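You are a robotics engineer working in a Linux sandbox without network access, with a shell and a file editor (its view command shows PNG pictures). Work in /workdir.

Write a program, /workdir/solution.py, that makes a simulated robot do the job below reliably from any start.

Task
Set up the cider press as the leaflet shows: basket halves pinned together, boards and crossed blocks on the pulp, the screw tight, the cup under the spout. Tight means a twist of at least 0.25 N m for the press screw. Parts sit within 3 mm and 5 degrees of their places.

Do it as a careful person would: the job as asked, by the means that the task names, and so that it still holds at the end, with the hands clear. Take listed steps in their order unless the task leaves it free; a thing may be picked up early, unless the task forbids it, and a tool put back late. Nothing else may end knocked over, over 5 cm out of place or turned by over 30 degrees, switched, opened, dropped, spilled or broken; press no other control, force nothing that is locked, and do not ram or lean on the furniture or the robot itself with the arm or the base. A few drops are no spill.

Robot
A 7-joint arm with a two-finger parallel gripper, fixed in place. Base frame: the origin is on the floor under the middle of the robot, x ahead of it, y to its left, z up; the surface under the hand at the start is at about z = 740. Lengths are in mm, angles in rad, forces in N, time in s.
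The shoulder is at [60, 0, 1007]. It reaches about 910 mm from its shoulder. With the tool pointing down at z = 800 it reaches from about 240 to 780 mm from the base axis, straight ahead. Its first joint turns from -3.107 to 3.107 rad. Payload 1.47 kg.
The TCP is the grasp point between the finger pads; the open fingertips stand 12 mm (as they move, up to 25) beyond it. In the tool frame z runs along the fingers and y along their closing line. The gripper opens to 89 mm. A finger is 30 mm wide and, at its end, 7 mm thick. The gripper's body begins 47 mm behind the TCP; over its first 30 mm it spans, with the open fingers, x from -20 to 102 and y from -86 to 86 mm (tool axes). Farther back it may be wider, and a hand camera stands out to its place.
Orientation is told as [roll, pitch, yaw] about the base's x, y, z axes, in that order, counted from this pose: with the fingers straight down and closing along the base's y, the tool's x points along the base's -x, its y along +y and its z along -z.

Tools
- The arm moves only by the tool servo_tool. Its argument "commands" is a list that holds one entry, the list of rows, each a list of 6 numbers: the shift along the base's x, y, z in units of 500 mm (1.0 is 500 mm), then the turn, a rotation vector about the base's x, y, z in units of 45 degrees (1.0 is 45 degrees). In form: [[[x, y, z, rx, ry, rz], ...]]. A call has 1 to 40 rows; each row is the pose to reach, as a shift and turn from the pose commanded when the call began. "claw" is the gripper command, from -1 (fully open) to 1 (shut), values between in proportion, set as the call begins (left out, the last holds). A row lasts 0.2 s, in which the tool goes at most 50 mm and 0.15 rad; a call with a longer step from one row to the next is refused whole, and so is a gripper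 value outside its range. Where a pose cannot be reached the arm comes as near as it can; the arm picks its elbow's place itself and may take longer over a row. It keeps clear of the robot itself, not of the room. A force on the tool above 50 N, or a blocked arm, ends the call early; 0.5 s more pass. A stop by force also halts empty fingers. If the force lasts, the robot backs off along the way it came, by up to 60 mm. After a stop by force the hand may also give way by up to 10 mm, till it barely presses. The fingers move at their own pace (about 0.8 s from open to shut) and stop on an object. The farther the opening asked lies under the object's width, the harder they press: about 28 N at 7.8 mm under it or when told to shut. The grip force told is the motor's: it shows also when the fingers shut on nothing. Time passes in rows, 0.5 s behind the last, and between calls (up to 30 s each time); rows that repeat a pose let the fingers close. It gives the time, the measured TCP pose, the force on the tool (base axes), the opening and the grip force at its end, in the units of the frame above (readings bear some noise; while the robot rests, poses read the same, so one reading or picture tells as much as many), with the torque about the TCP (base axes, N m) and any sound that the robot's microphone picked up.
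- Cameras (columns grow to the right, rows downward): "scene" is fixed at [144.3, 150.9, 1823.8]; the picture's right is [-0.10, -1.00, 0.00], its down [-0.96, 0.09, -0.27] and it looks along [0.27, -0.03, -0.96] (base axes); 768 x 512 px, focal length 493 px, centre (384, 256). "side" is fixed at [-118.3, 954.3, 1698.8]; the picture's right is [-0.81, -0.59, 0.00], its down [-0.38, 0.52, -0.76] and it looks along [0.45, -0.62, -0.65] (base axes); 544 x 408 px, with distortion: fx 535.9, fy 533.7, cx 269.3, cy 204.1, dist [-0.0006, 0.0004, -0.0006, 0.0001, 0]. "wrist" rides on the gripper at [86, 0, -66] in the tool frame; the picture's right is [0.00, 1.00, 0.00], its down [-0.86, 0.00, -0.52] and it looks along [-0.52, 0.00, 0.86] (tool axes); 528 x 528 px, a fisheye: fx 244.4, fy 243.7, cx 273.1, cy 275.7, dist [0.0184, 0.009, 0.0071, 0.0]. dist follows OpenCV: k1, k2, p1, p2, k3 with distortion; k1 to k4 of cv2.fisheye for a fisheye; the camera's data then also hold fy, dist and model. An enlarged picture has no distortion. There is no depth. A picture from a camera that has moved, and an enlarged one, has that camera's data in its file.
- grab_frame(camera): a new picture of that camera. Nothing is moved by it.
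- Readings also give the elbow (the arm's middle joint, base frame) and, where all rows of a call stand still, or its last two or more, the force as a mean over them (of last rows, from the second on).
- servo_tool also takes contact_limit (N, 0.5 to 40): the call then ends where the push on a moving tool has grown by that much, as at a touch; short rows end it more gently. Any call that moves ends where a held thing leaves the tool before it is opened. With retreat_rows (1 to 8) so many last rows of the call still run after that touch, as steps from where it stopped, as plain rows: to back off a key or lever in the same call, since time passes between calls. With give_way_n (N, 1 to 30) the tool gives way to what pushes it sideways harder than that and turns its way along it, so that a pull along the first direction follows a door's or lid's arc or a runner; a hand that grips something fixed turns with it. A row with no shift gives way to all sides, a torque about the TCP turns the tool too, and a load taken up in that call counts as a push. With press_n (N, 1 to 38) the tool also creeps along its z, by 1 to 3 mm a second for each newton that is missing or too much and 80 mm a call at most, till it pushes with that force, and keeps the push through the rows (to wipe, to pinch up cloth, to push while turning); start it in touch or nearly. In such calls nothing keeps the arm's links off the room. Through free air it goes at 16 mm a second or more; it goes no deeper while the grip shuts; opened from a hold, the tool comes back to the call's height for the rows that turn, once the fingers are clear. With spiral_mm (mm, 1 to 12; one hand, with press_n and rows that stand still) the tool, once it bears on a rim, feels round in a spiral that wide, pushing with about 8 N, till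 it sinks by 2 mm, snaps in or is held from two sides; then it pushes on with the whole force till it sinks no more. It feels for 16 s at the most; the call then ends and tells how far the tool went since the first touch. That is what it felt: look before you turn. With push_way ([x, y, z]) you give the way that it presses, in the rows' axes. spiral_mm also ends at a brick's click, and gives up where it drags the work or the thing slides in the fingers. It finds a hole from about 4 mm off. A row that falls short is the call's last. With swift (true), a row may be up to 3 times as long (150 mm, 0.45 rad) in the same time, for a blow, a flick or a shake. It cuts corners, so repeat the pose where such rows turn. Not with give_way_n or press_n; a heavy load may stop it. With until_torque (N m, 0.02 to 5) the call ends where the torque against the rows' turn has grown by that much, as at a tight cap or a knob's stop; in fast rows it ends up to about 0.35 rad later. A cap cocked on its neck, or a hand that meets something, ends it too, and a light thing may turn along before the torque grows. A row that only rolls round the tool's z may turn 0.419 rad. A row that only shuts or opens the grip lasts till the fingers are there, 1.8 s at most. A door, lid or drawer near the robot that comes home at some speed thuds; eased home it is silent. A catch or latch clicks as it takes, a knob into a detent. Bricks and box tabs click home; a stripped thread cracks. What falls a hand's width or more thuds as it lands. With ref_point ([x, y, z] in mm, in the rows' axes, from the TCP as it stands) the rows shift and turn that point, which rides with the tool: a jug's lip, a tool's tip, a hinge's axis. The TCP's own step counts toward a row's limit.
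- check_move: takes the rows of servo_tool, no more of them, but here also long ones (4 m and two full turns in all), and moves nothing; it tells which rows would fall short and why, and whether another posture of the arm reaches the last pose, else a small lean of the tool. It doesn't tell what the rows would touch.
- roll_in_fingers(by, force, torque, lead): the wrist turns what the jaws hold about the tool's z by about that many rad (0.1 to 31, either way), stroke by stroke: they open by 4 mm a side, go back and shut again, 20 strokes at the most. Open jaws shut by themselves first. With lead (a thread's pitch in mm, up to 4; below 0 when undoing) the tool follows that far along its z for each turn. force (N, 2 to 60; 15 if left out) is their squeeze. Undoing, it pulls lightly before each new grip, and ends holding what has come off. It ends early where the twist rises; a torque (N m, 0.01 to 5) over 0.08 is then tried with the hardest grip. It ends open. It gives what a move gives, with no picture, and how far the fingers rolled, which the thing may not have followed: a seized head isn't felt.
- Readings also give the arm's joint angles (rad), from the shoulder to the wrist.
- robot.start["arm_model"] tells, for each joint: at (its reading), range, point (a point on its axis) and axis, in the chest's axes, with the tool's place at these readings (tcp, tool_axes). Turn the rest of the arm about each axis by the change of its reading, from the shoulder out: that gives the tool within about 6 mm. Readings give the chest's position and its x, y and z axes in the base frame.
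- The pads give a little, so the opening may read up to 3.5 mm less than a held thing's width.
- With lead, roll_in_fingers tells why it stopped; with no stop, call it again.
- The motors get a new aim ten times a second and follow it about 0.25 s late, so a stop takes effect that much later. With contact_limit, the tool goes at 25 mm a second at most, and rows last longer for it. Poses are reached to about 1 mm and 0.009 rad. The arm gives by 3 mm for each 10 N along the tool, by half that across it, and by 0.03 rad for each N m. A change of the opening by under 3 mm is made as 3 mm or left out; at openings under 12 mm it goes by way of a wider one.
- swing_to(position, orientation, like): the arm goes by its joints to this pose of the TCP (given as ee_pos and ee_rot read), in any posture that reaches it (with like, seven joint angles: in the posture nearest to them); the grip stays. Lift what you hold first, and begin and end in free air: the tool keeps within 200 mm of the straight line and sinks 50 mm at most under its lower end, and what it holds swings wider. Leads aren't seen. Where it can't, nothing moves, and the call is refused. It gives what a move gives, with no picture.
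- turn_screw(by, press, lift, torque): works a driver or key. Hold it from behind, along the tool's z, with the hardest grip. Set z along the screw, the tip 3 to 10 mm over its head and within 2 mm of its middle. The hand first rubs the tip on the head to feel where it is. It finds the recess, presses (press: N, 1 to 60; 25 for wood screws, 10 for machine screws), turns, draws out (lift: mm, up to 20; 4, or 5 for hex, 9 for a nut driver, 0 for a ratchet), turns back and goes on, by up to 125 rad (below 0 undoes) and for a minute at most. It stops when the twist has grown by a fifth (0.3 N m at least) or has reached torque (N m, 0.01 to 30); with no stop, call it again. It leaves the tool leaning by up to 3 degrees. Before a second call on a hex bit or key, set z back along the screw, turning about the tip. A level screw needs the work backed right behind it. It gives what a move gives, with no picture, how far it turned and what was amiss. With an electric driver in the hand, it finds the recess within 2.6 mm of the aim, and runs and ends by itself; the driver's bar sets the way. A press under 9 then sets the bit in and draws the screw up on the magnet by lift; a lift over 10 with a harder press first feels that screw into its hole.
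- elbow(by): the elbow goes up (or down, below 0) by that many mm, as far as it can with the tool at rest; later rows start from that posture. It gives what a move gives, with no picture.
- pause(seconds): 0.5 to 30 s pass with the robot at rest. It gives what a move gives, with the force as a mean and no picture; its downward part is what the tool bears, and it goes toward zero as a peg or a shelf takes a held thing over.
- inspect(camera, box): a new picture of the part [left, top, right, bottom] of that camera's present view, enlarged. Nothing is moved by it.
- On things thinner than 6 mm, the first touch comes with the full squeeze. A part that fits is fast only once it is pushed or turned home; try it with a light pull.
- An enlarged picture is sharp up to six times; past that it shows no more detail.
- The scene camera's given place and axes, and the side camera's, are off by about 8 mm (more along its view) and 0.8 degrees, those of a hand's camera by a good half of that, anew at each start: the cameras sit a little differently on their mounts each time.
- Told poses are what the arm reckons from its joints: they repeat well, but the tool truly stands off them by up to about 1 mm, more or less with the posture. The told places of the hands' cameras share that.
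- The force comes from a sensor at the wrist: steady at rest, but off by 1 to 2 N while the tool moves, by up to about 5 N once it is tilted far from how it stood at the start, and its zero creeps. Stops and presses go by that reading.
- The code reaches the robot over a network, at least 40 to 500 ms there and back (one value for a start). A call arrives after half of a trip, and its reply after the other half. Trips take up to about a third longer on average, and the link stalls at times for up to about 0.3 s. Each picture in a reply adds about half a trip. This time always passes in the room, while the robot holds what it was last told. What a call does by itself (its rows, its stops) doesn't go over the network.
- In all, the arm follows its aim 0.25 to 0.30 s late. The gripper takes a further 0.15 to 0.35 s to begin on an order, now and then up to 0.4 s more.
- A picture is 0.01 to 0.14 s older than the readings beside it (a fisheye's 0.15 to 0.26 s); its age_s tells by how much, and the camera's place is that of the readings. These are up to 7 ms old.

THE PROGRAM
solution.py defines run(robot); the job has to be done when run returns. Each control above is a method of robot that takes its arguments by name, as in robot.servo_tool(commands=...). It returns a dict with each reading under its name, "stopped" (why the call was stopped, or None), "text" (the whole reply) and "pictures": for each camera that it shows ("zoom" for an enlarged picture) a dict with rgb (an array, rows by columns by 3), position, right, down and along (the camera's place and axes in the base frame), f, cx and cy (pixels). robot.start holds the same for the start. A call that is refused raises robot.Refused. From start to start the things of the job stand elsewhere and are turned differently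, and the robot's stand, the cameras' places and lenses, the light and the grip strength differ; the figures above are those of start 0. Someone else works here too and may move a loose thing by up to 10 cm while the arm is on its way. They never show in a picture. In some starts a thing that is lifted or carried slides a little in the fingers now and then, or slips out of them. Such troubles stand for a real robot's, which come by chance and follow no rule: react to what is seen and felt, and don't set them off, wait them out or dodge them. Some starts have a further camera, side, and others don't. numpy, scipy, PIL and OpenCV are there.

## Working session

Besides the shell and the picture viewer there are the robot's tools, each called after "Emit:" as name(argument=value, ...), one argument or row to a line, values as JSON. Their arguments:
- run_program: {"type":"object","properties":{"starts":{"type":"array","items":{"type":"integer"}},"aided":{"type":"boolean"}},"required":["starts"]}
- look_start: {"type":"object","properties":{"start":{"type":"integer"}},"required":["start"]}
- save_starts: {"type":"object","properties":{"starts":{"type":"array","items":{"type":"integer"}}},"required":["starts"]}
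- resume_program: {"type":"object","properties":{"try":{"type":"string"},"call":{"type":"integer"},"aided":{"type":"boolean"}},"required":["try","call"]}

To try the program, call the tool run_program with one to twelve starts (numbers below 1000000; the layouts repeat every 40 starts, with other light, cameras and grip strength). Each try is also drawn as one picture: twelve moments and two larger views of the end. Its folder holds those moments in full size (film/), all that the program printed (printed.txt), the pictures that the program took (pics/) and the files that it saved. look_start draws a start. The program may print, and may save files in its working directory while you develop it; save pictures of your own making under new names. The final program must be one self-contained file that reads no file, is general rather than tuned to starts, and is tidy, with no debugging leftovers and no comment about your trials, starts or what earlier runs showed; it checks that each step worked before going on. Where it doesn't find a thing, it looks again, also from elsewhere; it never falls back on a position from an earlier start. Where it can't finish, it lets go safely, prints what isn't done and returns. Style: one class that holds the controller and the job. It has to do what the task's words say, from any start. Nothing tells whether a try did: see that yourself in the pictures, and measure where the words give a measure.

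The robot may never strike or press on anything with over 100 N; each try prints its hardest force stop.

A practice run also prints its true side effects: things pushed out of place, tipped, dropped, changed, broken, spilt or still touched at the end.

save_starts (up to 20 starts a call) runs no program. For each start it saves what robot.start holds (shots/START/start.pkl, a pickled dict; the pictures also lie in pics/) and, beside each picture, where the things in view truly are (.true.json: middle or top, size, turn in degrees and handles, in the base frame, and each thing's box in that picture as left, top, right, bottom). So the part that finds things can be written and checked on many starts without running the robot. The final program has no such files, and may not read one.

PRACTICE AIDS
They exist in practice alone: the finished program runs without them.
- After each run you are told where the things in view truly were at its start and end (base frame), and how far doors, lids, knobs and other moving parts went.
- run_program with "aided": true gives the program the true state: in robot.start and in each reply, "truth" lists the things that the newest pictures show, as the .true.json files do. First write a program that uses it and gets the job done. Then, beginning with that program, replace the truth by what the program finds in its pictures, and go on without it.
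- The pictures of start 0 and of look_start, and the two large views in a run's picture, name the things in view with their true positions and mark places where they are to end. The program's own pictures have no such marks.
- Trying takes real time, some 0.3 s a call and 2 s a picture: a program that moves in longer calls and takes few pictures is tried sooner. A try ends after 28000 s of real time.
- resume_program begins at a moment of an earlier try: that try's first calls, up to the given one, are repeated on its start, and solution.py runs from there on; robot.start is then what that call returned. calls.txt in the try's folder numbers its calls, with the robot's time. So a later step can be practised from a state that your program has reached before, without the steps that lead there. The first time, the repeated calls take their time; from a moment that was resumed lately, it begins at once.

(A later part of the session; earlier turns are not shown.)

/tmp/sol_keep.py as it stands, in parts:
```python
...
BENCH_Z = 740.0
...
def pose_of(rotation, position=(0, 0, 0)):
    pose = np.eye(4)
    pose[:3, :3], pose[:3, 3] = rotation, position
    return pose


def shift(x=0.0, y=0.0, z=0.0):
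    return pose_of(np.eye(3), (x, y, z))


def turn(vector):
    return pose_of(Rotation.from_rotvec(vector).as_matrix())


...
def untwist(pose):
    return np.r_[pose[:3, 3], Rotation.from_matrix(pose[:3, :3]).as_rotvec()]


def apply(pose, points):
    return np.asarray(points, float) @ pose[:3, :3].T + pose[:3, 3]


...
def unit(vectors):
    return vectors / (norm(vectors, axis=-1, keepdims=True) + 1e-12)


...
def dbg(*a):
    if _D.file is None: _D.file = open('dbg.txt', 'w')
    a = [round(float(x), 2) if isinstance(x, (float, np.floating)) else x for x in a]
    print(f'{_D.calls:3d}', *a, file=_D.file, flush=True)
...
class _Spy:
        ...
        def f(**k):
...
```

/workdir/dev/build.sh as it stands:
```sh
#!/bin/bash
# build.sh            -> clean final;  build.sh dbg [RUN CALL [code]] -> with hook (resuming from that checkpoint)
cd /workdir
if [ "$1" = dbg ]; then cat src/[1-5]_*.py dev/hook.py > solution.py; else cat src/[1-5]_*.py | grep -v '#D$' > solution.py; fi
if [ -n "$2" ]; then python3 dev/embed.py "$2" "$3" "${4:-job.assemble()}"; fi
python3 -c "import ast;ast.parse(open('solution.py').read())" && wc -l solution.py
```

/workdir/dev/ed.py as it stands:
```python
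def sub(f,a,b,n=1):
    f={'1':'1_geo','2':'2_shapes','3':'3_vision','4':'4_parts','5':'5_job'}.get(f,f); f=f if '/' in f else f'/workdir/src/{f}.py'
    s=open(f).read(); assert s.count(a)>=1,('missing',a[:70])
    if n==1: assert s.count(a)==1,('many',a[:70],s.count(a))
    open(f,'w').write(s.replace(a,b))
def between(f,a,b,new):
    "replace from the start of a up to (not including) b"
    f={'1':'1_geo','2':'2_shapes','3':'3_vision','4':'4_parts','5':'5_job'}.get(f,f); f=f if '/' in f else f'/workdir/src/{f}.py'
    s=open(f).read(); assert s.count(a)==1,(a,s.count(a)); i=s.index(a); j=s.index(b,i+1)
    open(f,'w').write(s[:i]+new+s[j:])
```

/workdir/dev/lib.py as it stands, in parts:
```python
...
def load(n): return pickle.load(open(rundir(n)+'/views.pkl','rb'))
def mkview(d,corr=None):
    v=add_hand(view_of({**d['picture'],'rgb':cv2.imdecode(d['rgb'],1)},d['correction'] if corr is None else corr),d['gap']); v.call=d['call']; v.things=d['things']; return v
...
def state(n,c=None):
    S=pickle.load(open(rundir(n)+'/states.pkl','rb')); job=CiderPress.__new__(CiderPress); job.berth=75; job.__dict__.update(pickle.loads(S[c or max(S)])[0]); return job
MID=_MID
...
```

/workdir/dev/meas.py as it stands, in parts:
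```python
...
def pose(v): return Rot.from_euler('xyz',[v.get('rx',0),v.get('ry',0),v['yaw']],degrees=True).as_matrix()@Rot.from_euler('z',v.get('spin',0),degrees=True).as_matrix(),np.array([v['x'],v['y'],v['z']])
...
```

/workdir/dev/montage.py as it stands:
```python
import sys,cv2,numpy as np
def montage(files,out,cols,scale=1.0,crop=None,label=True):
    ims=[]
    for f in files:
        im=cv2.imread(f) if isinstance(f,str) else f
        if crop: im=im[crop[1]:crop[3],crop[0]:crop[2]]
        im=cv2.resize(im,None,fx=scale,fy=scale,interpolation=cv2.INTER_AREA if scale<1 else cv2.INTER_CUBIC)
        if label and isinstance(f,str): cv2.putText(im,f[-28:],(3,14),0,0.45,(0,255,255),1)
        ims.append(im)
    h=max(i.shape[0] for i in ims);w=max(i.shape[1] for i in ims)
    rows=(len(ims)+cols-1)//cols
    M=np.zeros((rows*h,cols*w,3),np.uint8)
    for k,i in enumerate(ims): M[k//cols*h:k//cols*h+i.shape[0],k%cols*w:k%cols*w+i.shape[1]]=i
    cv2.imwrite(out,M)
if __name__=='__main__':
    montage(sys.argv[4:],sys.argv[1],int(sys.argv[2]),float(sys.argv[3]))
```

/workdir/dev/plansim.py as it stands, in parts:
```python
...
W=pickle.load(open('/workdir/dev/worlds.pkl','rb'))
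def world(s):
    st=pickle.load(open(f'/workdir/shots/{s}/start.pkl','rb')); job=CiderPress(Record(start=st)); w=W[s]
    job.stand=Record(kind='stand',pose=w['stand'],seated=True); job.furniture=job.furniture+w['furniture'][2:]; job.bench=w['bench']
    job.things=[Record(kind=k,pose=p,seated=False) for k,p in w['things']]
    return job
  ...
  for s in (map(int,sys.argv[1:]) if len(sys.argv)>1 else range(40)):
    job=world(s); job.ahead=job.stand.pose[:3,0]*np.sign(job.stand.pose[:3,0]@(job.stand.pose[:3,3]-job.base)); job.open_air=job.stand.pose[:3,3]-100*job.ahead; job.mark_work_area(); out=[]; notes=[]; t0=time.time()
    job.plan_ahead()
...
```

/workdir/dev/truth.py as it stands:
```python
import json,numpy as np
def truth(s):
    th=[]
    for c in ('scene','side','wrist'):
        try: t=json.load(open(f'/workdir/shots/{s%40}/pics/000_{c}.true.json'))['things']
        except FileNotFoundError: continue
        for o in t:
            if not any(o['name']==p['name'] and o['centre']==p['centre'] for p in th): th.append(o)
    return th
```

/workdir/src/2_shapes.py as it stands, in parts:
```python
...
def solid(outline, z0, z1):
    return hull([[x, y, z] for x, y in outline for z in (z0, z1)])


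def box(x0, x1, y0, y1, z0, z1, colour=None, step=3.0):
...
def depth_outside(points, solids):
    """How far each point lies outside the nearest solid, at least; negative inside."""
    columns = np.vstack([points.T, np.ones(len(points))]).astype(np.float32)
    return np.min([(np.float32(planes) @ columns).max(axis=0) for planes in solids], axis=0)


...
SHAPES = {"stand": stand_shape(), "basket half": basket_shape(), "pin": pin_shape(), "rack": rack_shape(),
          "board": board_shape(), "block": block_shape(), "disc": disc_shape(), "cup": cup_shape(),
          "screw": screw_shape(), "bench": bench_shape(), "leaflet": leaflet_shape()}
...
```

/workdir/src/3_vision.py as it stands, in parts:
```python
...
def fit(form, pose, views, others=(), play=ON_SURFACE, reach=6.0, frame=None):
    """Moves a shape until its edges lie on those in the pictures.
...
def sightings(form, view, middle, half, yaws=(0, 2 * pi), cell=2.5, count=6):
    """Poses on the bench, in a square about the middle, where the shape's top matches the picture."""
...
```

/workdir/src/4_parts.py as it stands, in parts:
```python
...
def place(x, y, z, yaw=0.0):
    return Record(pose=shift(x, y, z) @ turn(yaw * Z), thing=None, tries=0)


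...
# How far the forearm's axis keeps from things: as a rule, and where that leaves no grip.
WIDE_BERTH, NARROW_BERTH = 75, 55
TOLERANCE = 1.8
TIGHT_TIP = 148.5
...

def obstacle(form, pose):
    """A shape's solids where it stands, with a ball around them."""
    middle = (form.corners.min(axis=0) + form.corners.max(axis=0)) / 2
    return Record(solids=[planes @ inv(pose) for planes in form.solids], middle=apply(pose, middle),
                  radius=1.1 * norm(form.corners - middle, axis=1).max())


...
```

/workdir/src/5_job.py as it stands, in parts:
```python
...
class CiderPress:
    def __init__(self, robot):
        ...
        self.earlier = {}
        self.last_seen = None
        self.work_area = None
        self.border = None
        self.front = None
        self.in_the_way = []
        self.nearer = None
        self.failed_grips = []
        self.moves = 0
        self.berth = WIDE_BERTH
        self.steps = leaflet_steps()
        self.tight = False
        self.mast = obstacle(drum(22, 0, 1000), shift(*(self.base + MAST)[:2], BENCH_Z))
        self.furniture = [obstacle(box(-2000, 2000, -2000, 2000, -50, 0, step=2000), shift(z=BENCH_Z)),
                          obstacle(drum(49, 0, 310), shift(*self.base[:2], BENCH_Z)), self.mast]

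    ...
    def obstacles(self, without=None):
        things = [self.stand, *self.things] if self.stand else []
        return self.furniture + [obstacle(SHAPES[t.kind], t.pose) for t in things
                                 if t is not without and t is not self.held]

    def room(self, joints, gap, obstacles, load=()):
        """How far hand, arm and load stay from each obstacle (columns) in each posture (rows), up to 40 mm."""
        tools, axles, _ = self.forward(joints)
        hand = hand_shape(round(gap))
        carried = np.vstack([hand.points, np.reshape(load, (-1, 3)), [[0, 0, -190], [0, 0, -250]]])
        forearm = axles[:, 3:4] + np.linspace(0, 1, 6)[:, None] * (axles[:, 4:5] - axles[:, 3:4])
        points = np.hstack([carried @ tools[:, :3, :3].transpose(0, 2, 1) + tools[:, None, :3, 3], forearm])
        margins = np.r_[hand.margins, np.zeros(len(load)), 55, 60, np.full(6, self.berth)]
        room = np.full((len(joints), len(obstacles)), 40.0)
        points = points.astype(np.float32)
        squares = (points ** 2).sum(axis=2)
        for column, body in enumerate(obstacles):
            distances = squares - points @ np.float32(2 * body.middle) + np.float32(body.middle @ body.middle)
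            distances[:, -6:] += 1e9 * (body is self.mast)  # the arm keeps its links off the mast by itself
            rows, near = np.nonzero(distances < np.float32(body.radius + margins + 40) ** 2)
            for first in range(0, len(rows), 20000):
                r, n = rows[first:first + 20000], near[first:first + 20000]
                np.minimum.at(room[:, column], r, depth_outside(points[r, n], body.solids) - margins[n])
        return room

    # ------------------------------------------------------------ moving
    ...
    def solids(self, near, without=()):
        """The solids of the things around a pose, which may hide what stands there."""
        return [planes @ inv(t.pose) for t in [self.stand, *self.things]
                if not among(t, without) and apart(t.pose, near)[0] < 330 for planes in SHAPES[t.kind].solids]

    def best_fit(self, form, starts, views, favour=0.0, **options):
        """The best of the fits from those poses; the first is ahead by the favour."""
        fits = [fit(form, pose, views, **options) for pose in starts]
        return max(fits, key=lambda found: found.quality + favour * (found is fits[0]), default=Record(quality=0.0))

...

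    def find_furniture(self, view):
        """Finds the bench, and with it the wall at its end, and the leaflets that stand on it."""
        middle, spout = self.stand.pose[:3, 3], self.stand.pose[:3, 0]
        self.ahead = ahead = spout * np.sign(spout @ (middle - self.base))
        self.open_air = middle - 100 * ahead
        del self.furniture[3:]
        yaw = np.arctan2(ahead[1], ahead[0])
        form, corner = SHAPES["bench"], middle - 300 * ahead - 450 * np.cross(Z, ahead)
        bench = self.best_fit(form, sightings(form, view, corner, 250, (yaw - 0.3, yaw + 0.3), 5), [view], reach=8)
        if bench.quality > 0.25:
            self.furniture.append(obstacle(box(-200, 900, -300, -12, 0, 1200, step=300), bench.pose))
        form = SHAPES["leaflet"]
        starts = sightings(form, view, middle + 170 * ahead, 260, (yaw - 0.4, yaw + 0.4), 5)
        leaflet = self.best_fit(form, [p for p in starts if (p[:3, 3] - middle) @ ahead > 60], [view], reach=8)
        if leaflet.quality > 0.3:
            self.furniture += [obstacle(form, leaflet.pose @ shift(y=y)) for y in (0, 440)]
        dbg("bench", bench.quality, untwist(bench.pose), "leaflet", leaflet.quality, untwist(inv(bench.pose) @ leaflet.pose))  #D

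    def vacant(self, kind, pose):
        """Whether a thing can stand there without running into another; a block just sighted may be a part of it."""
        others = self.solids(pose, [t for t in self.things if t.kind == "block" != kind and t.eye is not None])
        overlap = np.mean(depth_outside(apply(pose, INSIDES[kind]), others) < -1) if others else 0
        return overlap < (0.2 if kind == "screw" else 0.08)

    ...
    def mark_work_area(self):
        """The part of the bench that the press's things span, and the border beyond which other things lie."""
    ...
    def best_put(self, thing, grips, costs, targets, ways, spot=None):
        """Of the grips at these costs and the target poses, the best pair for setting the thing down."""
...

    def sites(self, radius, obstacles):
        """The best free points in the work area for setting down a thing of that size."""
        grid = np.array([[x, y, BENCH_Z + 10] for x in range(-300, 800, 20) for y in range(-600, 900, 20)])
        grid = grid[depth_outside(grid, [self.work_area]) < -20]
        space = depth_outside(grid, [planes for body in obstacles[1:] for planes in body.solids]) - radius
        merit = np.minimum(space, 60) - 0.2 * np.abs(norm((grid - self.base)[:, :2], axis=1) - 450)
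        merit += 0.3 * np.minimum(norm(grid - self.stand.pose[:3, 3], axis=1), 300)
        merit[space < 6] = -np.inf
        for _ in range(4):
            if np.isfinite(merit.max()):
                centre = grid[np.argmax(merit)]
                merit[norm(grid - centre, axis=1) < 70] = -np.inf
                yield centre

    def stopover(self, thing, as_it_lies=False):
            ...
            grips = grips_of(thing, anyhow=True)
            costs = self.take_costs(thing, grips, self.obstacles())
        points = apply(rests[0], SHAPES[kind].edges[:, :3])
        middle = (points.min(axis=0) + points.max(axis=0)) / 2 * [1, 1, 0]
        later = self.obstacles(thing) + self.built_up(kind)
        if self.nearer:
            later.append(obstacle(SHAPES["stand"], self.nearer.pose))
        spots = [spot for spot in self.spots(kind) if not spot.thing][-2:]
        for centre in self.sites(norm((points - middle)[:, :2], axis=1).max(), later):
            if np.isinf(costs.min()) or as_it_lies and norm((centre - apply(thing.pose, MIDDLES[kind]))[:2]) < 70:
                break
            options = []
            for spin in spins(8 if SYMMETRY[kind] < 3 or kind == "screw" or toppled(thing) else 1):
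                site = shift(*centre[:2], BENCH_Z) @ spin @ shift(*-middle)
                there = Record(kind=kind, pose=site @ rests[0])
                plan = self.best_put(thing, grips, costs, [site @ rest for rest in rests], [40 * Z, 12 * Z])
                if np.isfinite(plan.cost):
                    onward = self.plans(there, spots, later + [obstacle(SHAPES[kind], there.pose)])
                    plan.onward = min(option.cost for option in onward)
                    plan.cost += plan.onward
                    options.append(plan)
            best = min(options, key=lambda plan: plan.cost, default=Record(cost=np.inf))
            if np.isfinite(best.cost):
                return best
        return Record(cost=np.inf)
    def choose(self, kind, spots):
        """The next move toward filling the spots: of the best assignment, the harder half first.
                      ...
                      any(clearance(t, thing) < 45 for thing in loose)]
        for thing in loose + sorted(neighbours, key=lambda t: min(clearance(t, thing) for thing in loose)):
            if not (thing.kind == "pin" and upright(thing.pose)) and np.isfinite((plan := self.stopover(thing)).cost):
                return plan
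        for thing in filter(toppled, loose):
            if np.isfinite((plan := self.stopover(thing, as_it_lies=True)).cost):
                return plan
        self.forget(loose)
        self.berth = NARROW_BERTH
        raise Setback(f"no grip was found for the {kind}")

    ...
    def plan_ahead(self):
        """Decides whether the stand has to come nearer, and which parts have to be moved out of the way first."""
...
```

```bash
cd /workdir/dev; export OMP_NUM_THREADS=1; cp -r ../src /workdir/dev/src_v1; cat > /tmp/l3.py <<'E'
from plansim import *
rows=[]
for s in range(40):
    job=world(s); B=W[s]['bench']
    wall=job.furniture[3] if False else None
    job.ahead=job.stand.pose[:3,0]*np.sign(job.stand.pose[:3,0]@(job.stand.pose[:3,3]-job.base)); job.mark_work_area()
    pts=np.vstack([apply(t.pose, SHAPES[t.kind].edges[::5, :3]) for t in [job.stand,*job.things] if t.kind!='screw'])
    loc=apply(inv(B),pts); lo,hi=loc.min(0),loc.max(0)
    rect=solid(apply(B,[[x,y,0] for x in (lo[0],hi[0]) for y in (0,hi[1])])[:,:2],0,2000).solids[0]
    obs=job.obstacles(); grid = np.array([[x, y, BENCH_Z + 10] for x in range(-300, 900, 10) for y in range(-600, 900, 10)])
    reach=norm((grid-job.base)[:,:2],axis=1); grid=grid[(reach<700)&(reach>230)]
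    free=depth_outside(grid, [p for b in obs[1:] for p in b.solids]); old=depth_outside(grid,[job.work_area])<-20; new=np.minimum(free,15-depth_outside(grid,[rect]))
    others=[o for o in truth(s) if o['name'] not in NAMES]
    oy=min([apply(inv(B),o['centre'])[1]-max(o['size'][:2])/2 for o in others] or [9999])
    print(s,np.rint([lo[0],hi[0],lo[1],hi[1],oy]).astype(int),round(free[old].max()),round(new.max()),end=' | ' if s%2==0 else '\n')
E
PYTHONPATH=.:$PYTHONPATH python3 /tmp/l3.py | tr -s ' '
```

```text
0 [ 18 493 45 873 9999] 85 85 | 1 [ 20 576 78 925 9999] 80 80
2 [ -2 481 141 945 903] 75 113 | 3 [ 34 464 56 842 9999] 66 90
4 [-135 452 34 870 840] 142 149 | 5 [-124 338 82 878 9999] 84 75
6 [ 4 452 45 864 9999] 65 81 | 7 [ 25 530 67 880 9999] 79 79
8 [-110 333 51 880 843] 78 78 | 9 [ 27 434 63 873 842] 77 77
10 [ 23 509 57 888 9999] 71 64 | 11 [ 34 529 60 853 9999] 107 107
12 [ 2 503 66 868 9999] 80 80 | 13 [-108 283 22 864 9999] 63 70
14 [ 3 419 42 846 9999] 82 68 | 15 [ 20 510 132 865 830] 61 77
16 [ 19 466 59 875 9999] 75 79 | 17 [ 5 542 127 894 9999] 101 79
18 [ 5 491 44 883 9999] 79 75 | 19 [ 8 469 47 842 9999] 83 79
20 [-122 368 28 869 9999] 110 110 | 21 [ 166 685 38 864 9999] 82 102
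22 [ 20 515 47 856 846] 71 105 | 23 [ 22 522 106 871 9999] 75 75
24 [ 31 620 145 874 9999] 77 102 | 25 [ 15 634 125 881 842] 96 112
26 [ 6 513 21 860 9999] 92 92 | 27 [ 38 473 53 871 852] 53 66
28 [ 0 494 100 870 9999] 73 99 | 29 [ 32 512 79 845 9999] 79 82
30 [ 22 581 80 859 844] 96 106 | 31 [ 8 395 62 882 500] 75 97
32 [ 4 464 7 850 9999] 94 94 | 33 [ 20 484 73 901 9999] 71 84
34 [ 35 514 6 838 9999] 78 81 | 35 [ 20 546 82 920 846] 95 125
36 [ 8 517 50 900 9999] 76 90 | 37 [ 32 583 22 855 9999] 92 107
38 [-113 380 82 866 9999] 101 107 | 39 [ 24 587 75 866 9999] 89 98
```

```bash
cd /workdir/dev; cat > /tmp/e.py <<'E'
from ed import *
between('5','    def find_furniture(self, view):','    def vacant(','''    def find_furniture(self, view):
        """Finds the bench, and with it the wall at its end, and the leaflets that stand behind the press."""
        middle, spout = self.stand.pose[:3, 3], self.stand.pose[:3, 0]
        self.ahead = spout * np.sign(spout @ (middle - self.base))
        del self.furniture[3:]
        yaw = np.arctan2(self.ahead[1], self.ahead[0])
        form, corner = SHAPES["bench"], middle - 300 * self.ahead - 450 * np.cross(Z, self.ahead)
        bench = self.best_fit(form, sightings(form, view, corner, 250, (yaw - 0.3, yaw + 0.3), 5), [view], reach=8)
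        if bench.quality > 0.25:
            self.ahead = unit(bench.pose[:3, 0] * [1, 1, 0])
            self.furniture.append(obstacle(box(-400, 900, -300, -12, 0, 1200, step=300), bench.pose, spare=6))
        self.open_air = middle - 100 * self.ahead
        form, level = SHAPES["leaflet"], place(*middle, np.arctan2(self.ahead[1], self.ahead[0]))
        fits = [fit(form, level @ place(x, y, 0, yaw), [view], reach=10)
                for x, y, yaw in product(range(100, 260, 18), range(-200, 141, 20), (-0.07, 0, 0.07))]
        least = max(0.5, max(found.quality for found in fits) - 0.12)
        poses = [found.pose for found in fits if found.quality > least]
        if poses:  # lines in the print look like the sheet's edges, which are the outermost
            leaflet = min(poses, key=lambda pose: (inv(level) @ pose)[:2, 3].sum())
            self.furniture += [obstacle(form, leaflet @ shift(y=y), spare=3) for y in (0, 440)]
        dbg("bench", bench.quality, untwist(bench.pose), "leaflet", least + 0.12, poses and untwist(inv(level) @ leaflet))  #D

''')
sub('4','''def obstacle(form, pose):
    """A shape's solids where it stands, with a ball around them."""''','''def obstacle(form, pose, spare=0):
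    """A shape's solids where it stands, with a ball around them. In need, the hand may come nearer by the spare."""''')
sub('4','''radius=1.1 * norm(form.corners - middle, axis=1).max())''','''radius=1.1 * norm(form.corners - middle, axis=1).max(), spare=spare)''')
sub('5','np.full(6, self.berth)]','np.full(6, 55 if self.cramped else 75)]')
sub('5','''                np.minimum.at(room[:, column], r, depth_outside(points[r, n], body.solids) - margins[n])
''','''                np.minimum.at(room[:, column], r,
                              depth_outside(points[r, n], body.solids) - margins[n] + body.spare * self.cramped)
''')
sub('5','''        self.moves = 0
        self.berth = WIDE_BERTH''','''        self.moves = 0
        self.cramped = False''')
sub('5','self.berth = NARROW_BERTH','self.cramped = True')
sub('5','self.berth = WIDE_BERTH','self.cramped = False')
sub('4','WIDE_BERTH, NARROW_BERTH = 75, 55\n','')
sub('5','''        merit[space < 6] = -np.inf
''','''        merit -= 100 * (space < 6)
        merit[space < -0.3 * radius] = -np.inf
''')
sub('5','''                plan = self.best_put(thing, grips, costs, [site @ rest for rest in rests], [40 * Z, 12 * Z])
''','''                if depth_outside(apply(site, points), [planes for body in later[1:] for planes in body.solids]).min() < 6:
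                    continue
                plan = self.best_put(thing, grips, costs, [site @ rest for rest in rests], [40 * Z, 12 * Z])
''')
E
PYTHONPATH=.:$PYTHONPATH python3 /tmp/e.py; cd ..; sed -n 87,89p src/4_parts.py; sed -n 172,186p src/4_parts.py; grep -n "def carry_out" -A16 src/5_job.py; grep -n "def take(" -A42 src/5_job.py; sed -n 202,238p src/2_shapes.py
```

```text
def place(x, y, z, yaw=0.0):
    return Record(pose=shift(x, y, z) @ turn(yaw * Z), thing=None, tries=0)

              "screw": spins(18)[1:3]}
HAND_OUTLINE = hull(np.minimum(hand_shape(10).points, [999, 999, 12])).corners
HAND_BODY = np.array([[*corner, 1] for corner in HAND_OUTLINE if corner[2] < -30])
UPRIGHT_REACH = 645
# The mast on the robot's pedestal, from the first joint, and how far that joint may turn toward it.
MAST = np.array([-160, 165, 0])
LEFTMOST = 1.8
# How far the forearm's axis keeps from things: as a rule, and where that leaves no grip.
TOLERANCE = 1.8
TIGHT_TIP = 148.5
PIN_LEAN = radians(14)
HALF_LEAN = radians(7.5)
LYING_SCREW = shift(z=6.1) @ turn(radians(78.7) * Y)


1121:    def carry_out(self, plan):
1122-        dbg("grip", plan.thing.kind, six(plan.grip.tool @ TOOL_DOWN), plan.grip.opening, plan.cost, "to", six(plan.spot.pose if plan.spot else plan.target), "NUDGE %.1f" % displacement(plan.thing, plan.target) if len(plan.ways) == 1 and plan.thing.kind != "pin" else "")  #D
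1123-        self.moves += 1
1124-        if self.moves > 60:
1125-            raise Setback("the parts have been moved too often")
1126-        self.failed_grips.append((plan.thing.kind, plan.grip.tool))
1127-        self.take(plan)
1128-        self.put(plan)
1129-        self.failed_grips.pop()
1130-        self.cramped = False
1131-        if plan.spot:
1132-            self.review()
1133-        else:
1134-            self.track(plan.thing, self.look(plan.thing))
1135-
1136-    def tip_height(self, screw):
1137-        """Measures how high the tip of the screw stands on the press."""
985:    def take(self, plan):
986-        thing, grip = plan.thing, plan.grip
987-        nudging = plan.nudging = plan.spot and plan.spot.thing is thing
988-        self.set_opening(grip.opening)
989-        was = thing.pose
990-
991-        def before_grip(back):
992-            return thing.pose @ inv(idle_turn(thing, was)) @ grip.tool @ shift(z=-back)
993-
994-        if not nudging:
995-            self.travel(self.with_room(shift(z=max(0, BENCH_Z + 165 - before_grip(70)[2, 3])) @ before_grip(70), 0))
996-            if not self.check_loose(self.picture(), was[:3, 3], 220) or displacement(thing, was) > 8:
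997-                raise Setback(f"something has been moved near the {thing.kind}")
998-        self.travel(before_grip(70))
999-        for back in (35, 0):
1000-            if self.track(thing, self.look(thing), 5) > 8:
1001-                raise Setback(f"the {thing.kind} has been moved")
1002-            if not self.line(before_grip(back), 8, contact_limit=6):
1003-                raise Setback(f"the fingers met something on their way to the {thing.kind}")
1004-        if nudging:  # the view from above tells the better how far to shift it, the close one how far to turn it
1005-            self.track(thing, self.look(thing), 3)
1006-            plan.target = shift(*apply(thing.pose - was, MIDDLES[thing.kind])) @ plan.target
1007-        self.set_opening(-1)
1008-        if abs(self.gap - grip.width + 1.5) > 4.5:
1009-            raise Setback(f"the fingers missed the {thing.kind}")
1010-        self.track_gripped(thing)
1011-        plan.target = plan.target @ idle_turn(thing, was)
1012-        ways = plan.ways if nudging else self.way_out(thing)
1013-        thing.way_back = Record(thing=thing, grip=grip, target=thing.pose, ways=ways[::-1], spot=None)
1014-        self.held, thing.grip_gap, thing.in_hand = thing, self.gap, inv(self.tool) @ thing.pose
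1015-        dbg("   bias", self.gap, err(thing), hand_err(self, thing.pose, True))  #D
1016-        if nudging:
1017-            plan.spot.thing = None
1018-        if not self.carry([shift(*way) @ thing.pose for way in ways], 10, 15):
1019-            raise Setback(f"the {thing.kind} did not come up")
1020-
1021-    def carry(self, poses, step, limit):
1022-        """Takes the held thing through these poses, as far as it gets without a touch."""
1023-        tools = [self.tool, *[pose @ inv(self.held.in_hand) for pose in poses]]
1024-        return self.follow(paced(tools, step) + tools[-1:], contact_limit=limit)
1025-
1026-    def lower(self, plan, attempt):
1027-        """Brings the held thing in along its way and down onto its place."""
def fingertip(gap):
    """How far the fingertips stand beyond the TCP at that opening."""
    return np.sqrt(55 ** 2 - (gap / 2 - 8.93) ** 2) - 30.04


@lru_cache(maxsize=None)
def hand_shape(gap):
    """Solids of the hand at that opening, with points on them, in the tool frame."""
    tip, half = fingertip(gap), gap / 2
    finger = [(-15, 15, half, half + 7, tip - 11, tip, 5),
              (-15, 15, half, half + 11, tip - 22, tip - 11, 7),
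              (-14, 14, half, half + 13.5, tip - 40, tip - 22, 8),
              (-13, 13, half + 2, half + 20, tip - 52, tip - 40, 9),
              (-13, 13, half + 2, half + 34, -60, tip - 52, 10),
              (-13, 13, 30, 53 + 0.38 * gap, -100, -44 - 0.07 * gap, 14)]
    boxes = finger + [(x0, x1, -y1, -y0, z0, z1, step) for x0, x1, y0, y1, z0, z1, step in finger]
    boxes += [(-21, 21, -47, 47, -80, -47, 12), (-39, 39, -50, 50, -150, -80, 17)]
    unseen = [(-58, -39, -22, 22, -140, -95, 17), (70, 104, -16, 16, -92, -60, 12), (39, 80, -6, 6, -135, -85, 14)]
    hand = joined(*[solid(oblong(*b[:4]), *b[4:6]) for b in boxes])
    hand.boxes = [np.array(list(product(b[:2], b[2:4], b[4:6]))) for b in boxes]
    points = []
    for *sides, step in boxes + unseen:
        low, high = np.reshape(sides, (3, 2)).T
        grid = np.array(list(product(*[np.linspace(a, b, int((b - a) / step) + 2) for a, b in zip(low, high)])))
        points.append(grid[(np.isclose(grid, low) | np.isclose(grid, high)).any(axis=1)])
    hand.points = np.vstack(points)
    hand.margins = 8 * ramp(hand.points[:, 2], -10, -80)
    return hand


def depth_outside(points, solids):
    """How far each point lies outside the nearest solid, at least; negative inside."""
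    columns = np.vstack([points.T, np.ones(len(points))]).astype(np.float32)
    return np.min([(np.float32(planes) @ columns).max(axis=0) for planes in solids], axis=0)


def hidden(points, eye, solids):
```

```bash
cd /workdir/dev; export OMP_NUM_THREADS=1; cat > /tmp/e.py <<'E'
from ed import *
sub('4','where that leaves no grip.\n','where that leaves no grip.\nWIDE_BERTH, NARROW_BERTH = 75, 55\n')
sub('5','np.full(6, 55 if self.cramped else 75)]','np.full(6, NARROW_BERTH if self.cramped else WIDE_BERTH)]')
sub('5','''        margins = np.r_[hand.margins, np.zeros(len(load)), 55, 60, np.full(6, NARROW_BERTH if self.cramped else WIDE_BERTH)]''',
'''        berth = NARROW_BERTH if self.cramped else WIDE_BERTH
        margins = np.r_[hand.margins, np.zeros(len(load)), 55, 60, np.full(6, berth)]''')
sub('5','''place(*middle, np.arctan2(self.ahead[1], self.ahead[0]))''','''pose_of(np.c_[self.ahead, np.cross(Z, self.ahead), Z], middle)''')
sub('5','level @ place(x, y, 0, yaw)','level @ shift(x, y) @ turn(yaw * Z)')
sub('5','''                if depth_outside(apply(site, points), [planes for body in later[1:] for planes in body.solids]).min() < 6:
''','''                if depth_outside(apply(site, points), solids).min() < 6:
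''')
sub('5','''        for centre in self.sites(norm((points - middle)[:, :2], axis=1).max(), later):''','''        solids = [planes for body in later[1:] for planes in body.solids]
        for centre in self.sites(norm((points - middle)[:, :2], axis=1).max(), solids):''')
sub('5','''    def sites(self, radius, obstacles):
        """The best free points in the work area for setting down a thing of that size."""''','''    def sites(self, radius, solids):
        """The best free points in the work area for setting down a thing of that size; last those where it may fit."""''')
sub('5','''depth_outside(grid, [planes for body in obstacles[1:] for planes in body.solids]) - radius''','''depth_outside(grid, solids) - radius''')
E
PYTHONPATH=.:$PYTHONPATH python3 /tmp/e.py
python3 - <<'E'
s=open('lib.py').read()
s=s.replace("job.berth=75; job.__dict__.update(pickle.loads(S[c or max(S)])[0]); return job","job.cramped=False; job.__dict__.update(pickle.loads(S[c or max(S)])[0]); [f.__dict__.setdefault('spare',[0,0,0,6,3,3][k]) for k,f in enumerate(job.furniture)]; return job")
open('lib.py','w').write(s)
E
cat > /tmp/l4.py <<'E'
from lib import *
import lib
lib.VERBOSE=True
V=load('41_215'); job=state('41_215',84); job.find_furniture(mkview(V[0],job.correction)); job.mark_work_area(); job.plan_ahead(); print([t.kind for t in job.in_the_way])
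F=job.furniture; job=state('41_215',288); job.furniture=F
kind,spots=job.steps[2]; p=job.choose(kind,[s for s in spots if not s.thing]); print(kind,p.cost,bool(p.spot))
V=load('41_218'); job=state('41_218',395); job.find_furniture(mkview(V[0],job.correction))
kind,spots=job.steps[-2]
for cr in (False,True):
    job.cramped=cr; things=list(job.things)
    try: p=job.choose(kind,spots); print(kind,cr,p.cost,bool(p.spot),p.grip.cost,p.grip.width)
    except Setback as e: print(cr,e); job.things=things
E
PYTHONPATH=.:$PYTHONPATH python3 /tmp/l4.py
```

```text
bench 0.38 [617.68  36.59 740.01  -0.     0.     0.79] leaflet 0.91 [189.6  -50.24   0.    -0.     0.     0.01]
['board']
board 7.709117575502572 False
bench 0.4 [ 454.04 -256.78  740.01   -0.      0.     -0.01] leaflet 0.93 [170.42   2.85   0.    -0.     0.    -0.02]
False no grip was found for the screw
screw True 5.401236868638897 False 0.875 11
```

```bash
cd /workdir/dev; export OMP_NUM_THREADS=1; cat > /tmp/l5.py <<'E'
from lib import *
W=pickle.load(open('worlds.pkl','rb')); T=pickle.load(open('/tmp/leaftrue.pkl','rb'))
T[25]=(104,0,radians(-9))
form=SHAPES['leaflet']
for s,w in W.items():
    S=w['stand']; spout=S[:3,0]; ahead=spout*np.sign(spout@(S[:3,3]-[60,0,0])); F=shift(*S[:3,3])@turn(np.arctan2(ahead[1],ahead[0])*Z)
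    L=F@shift(T[s][0]+43,T[s][1]-2)@turn(T[s][2]*Z)
    w['furniture']=w['furniture'][:2]+[obstacle(box(-400, 900, -300, -12, 0, 1200, step=300), w['bench'], spare=6)]+[obstacle(form,L@shift(y=y),spare=3) for y in (0,440)]
pickle.dump(W,open('worlds.pkl','wb'))
E
cp worlds.pkl worlds_old.pkl; PYTHONPATH=.:$PYTHONPATH python3 /tmp/l5.py; sed -i 's/job.ahead=job.stand.pose\[:3,0\]\*np.sign(job.stand.pose\[:3,0\]@(job.stand.pose\[:3,3\]-job.base)); job.open_air/job.ahead=job.bench[:3,0]; job.open_air/' plansim.py; (PYTHONPATH=.:$PYTHONPATH python3 plansim.py > /tmp/plan.txt 2>&1 &) ; cd ..; dev/build.sh dbg; sleep 420; cut -c1-150 /tmp/plan.txt | grep -c . ; grep -n "XXX\|FAIL\|STAGE\|Error" /tmp/plan.txt | cut -c1-220
```

```text
2236 solution.py
20
1:0 0 0 10 0 0 0 0 0 blo3.2/15 15 0 scr5.1/80STAGE scr1.9/60 cup3.6/0 t30
8:7 15STAGE bas5.1/40STAGE 15 30 10 10 0 0 0 0 15 15 0 scr5.5/80STAGE scr1.9/60 0 t43
9:8 15 30 0 0 0 0 0 0 0 15 0 scr4.8/80STAGE scr1.7/50 0 t35
10:9 bas4.7/40STAGE 15 0 0 10 15 0 0 0 15 0 0 scr1.9/15 0 t16
11:10 15 15 20 10 0 0 0 0 15 15 0 scr4.9/80STAGE scr1.7/50 0 t29
12:11 0 0 0 0 0 0 0 0 blo3.3/15 blo3.2/0 0 scr7.0/78STAGE scr1.9/60 0 t27
14:13 30 0 10 10 0 0 0 0 0 15 0 scr6.3/90STAGE scr2.2/50 0 t30
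15:14 15 15 0 0 0 0 0 0 0 0 0 scr6.2/70STAGE scr1.9/60 0 t25
16:15 early-board boa8.0/15STAGE 30 0 0 0 0 boa5.3/15STAGE 0 0 0 15 15 0 scr2.5/60 0 t16
19:18 early-block blo4.3/15STAGE 15 0 10 0 15 0 0 0 15 15 0 scr5.3/80STAGE scr1.9/60 15 t42
```

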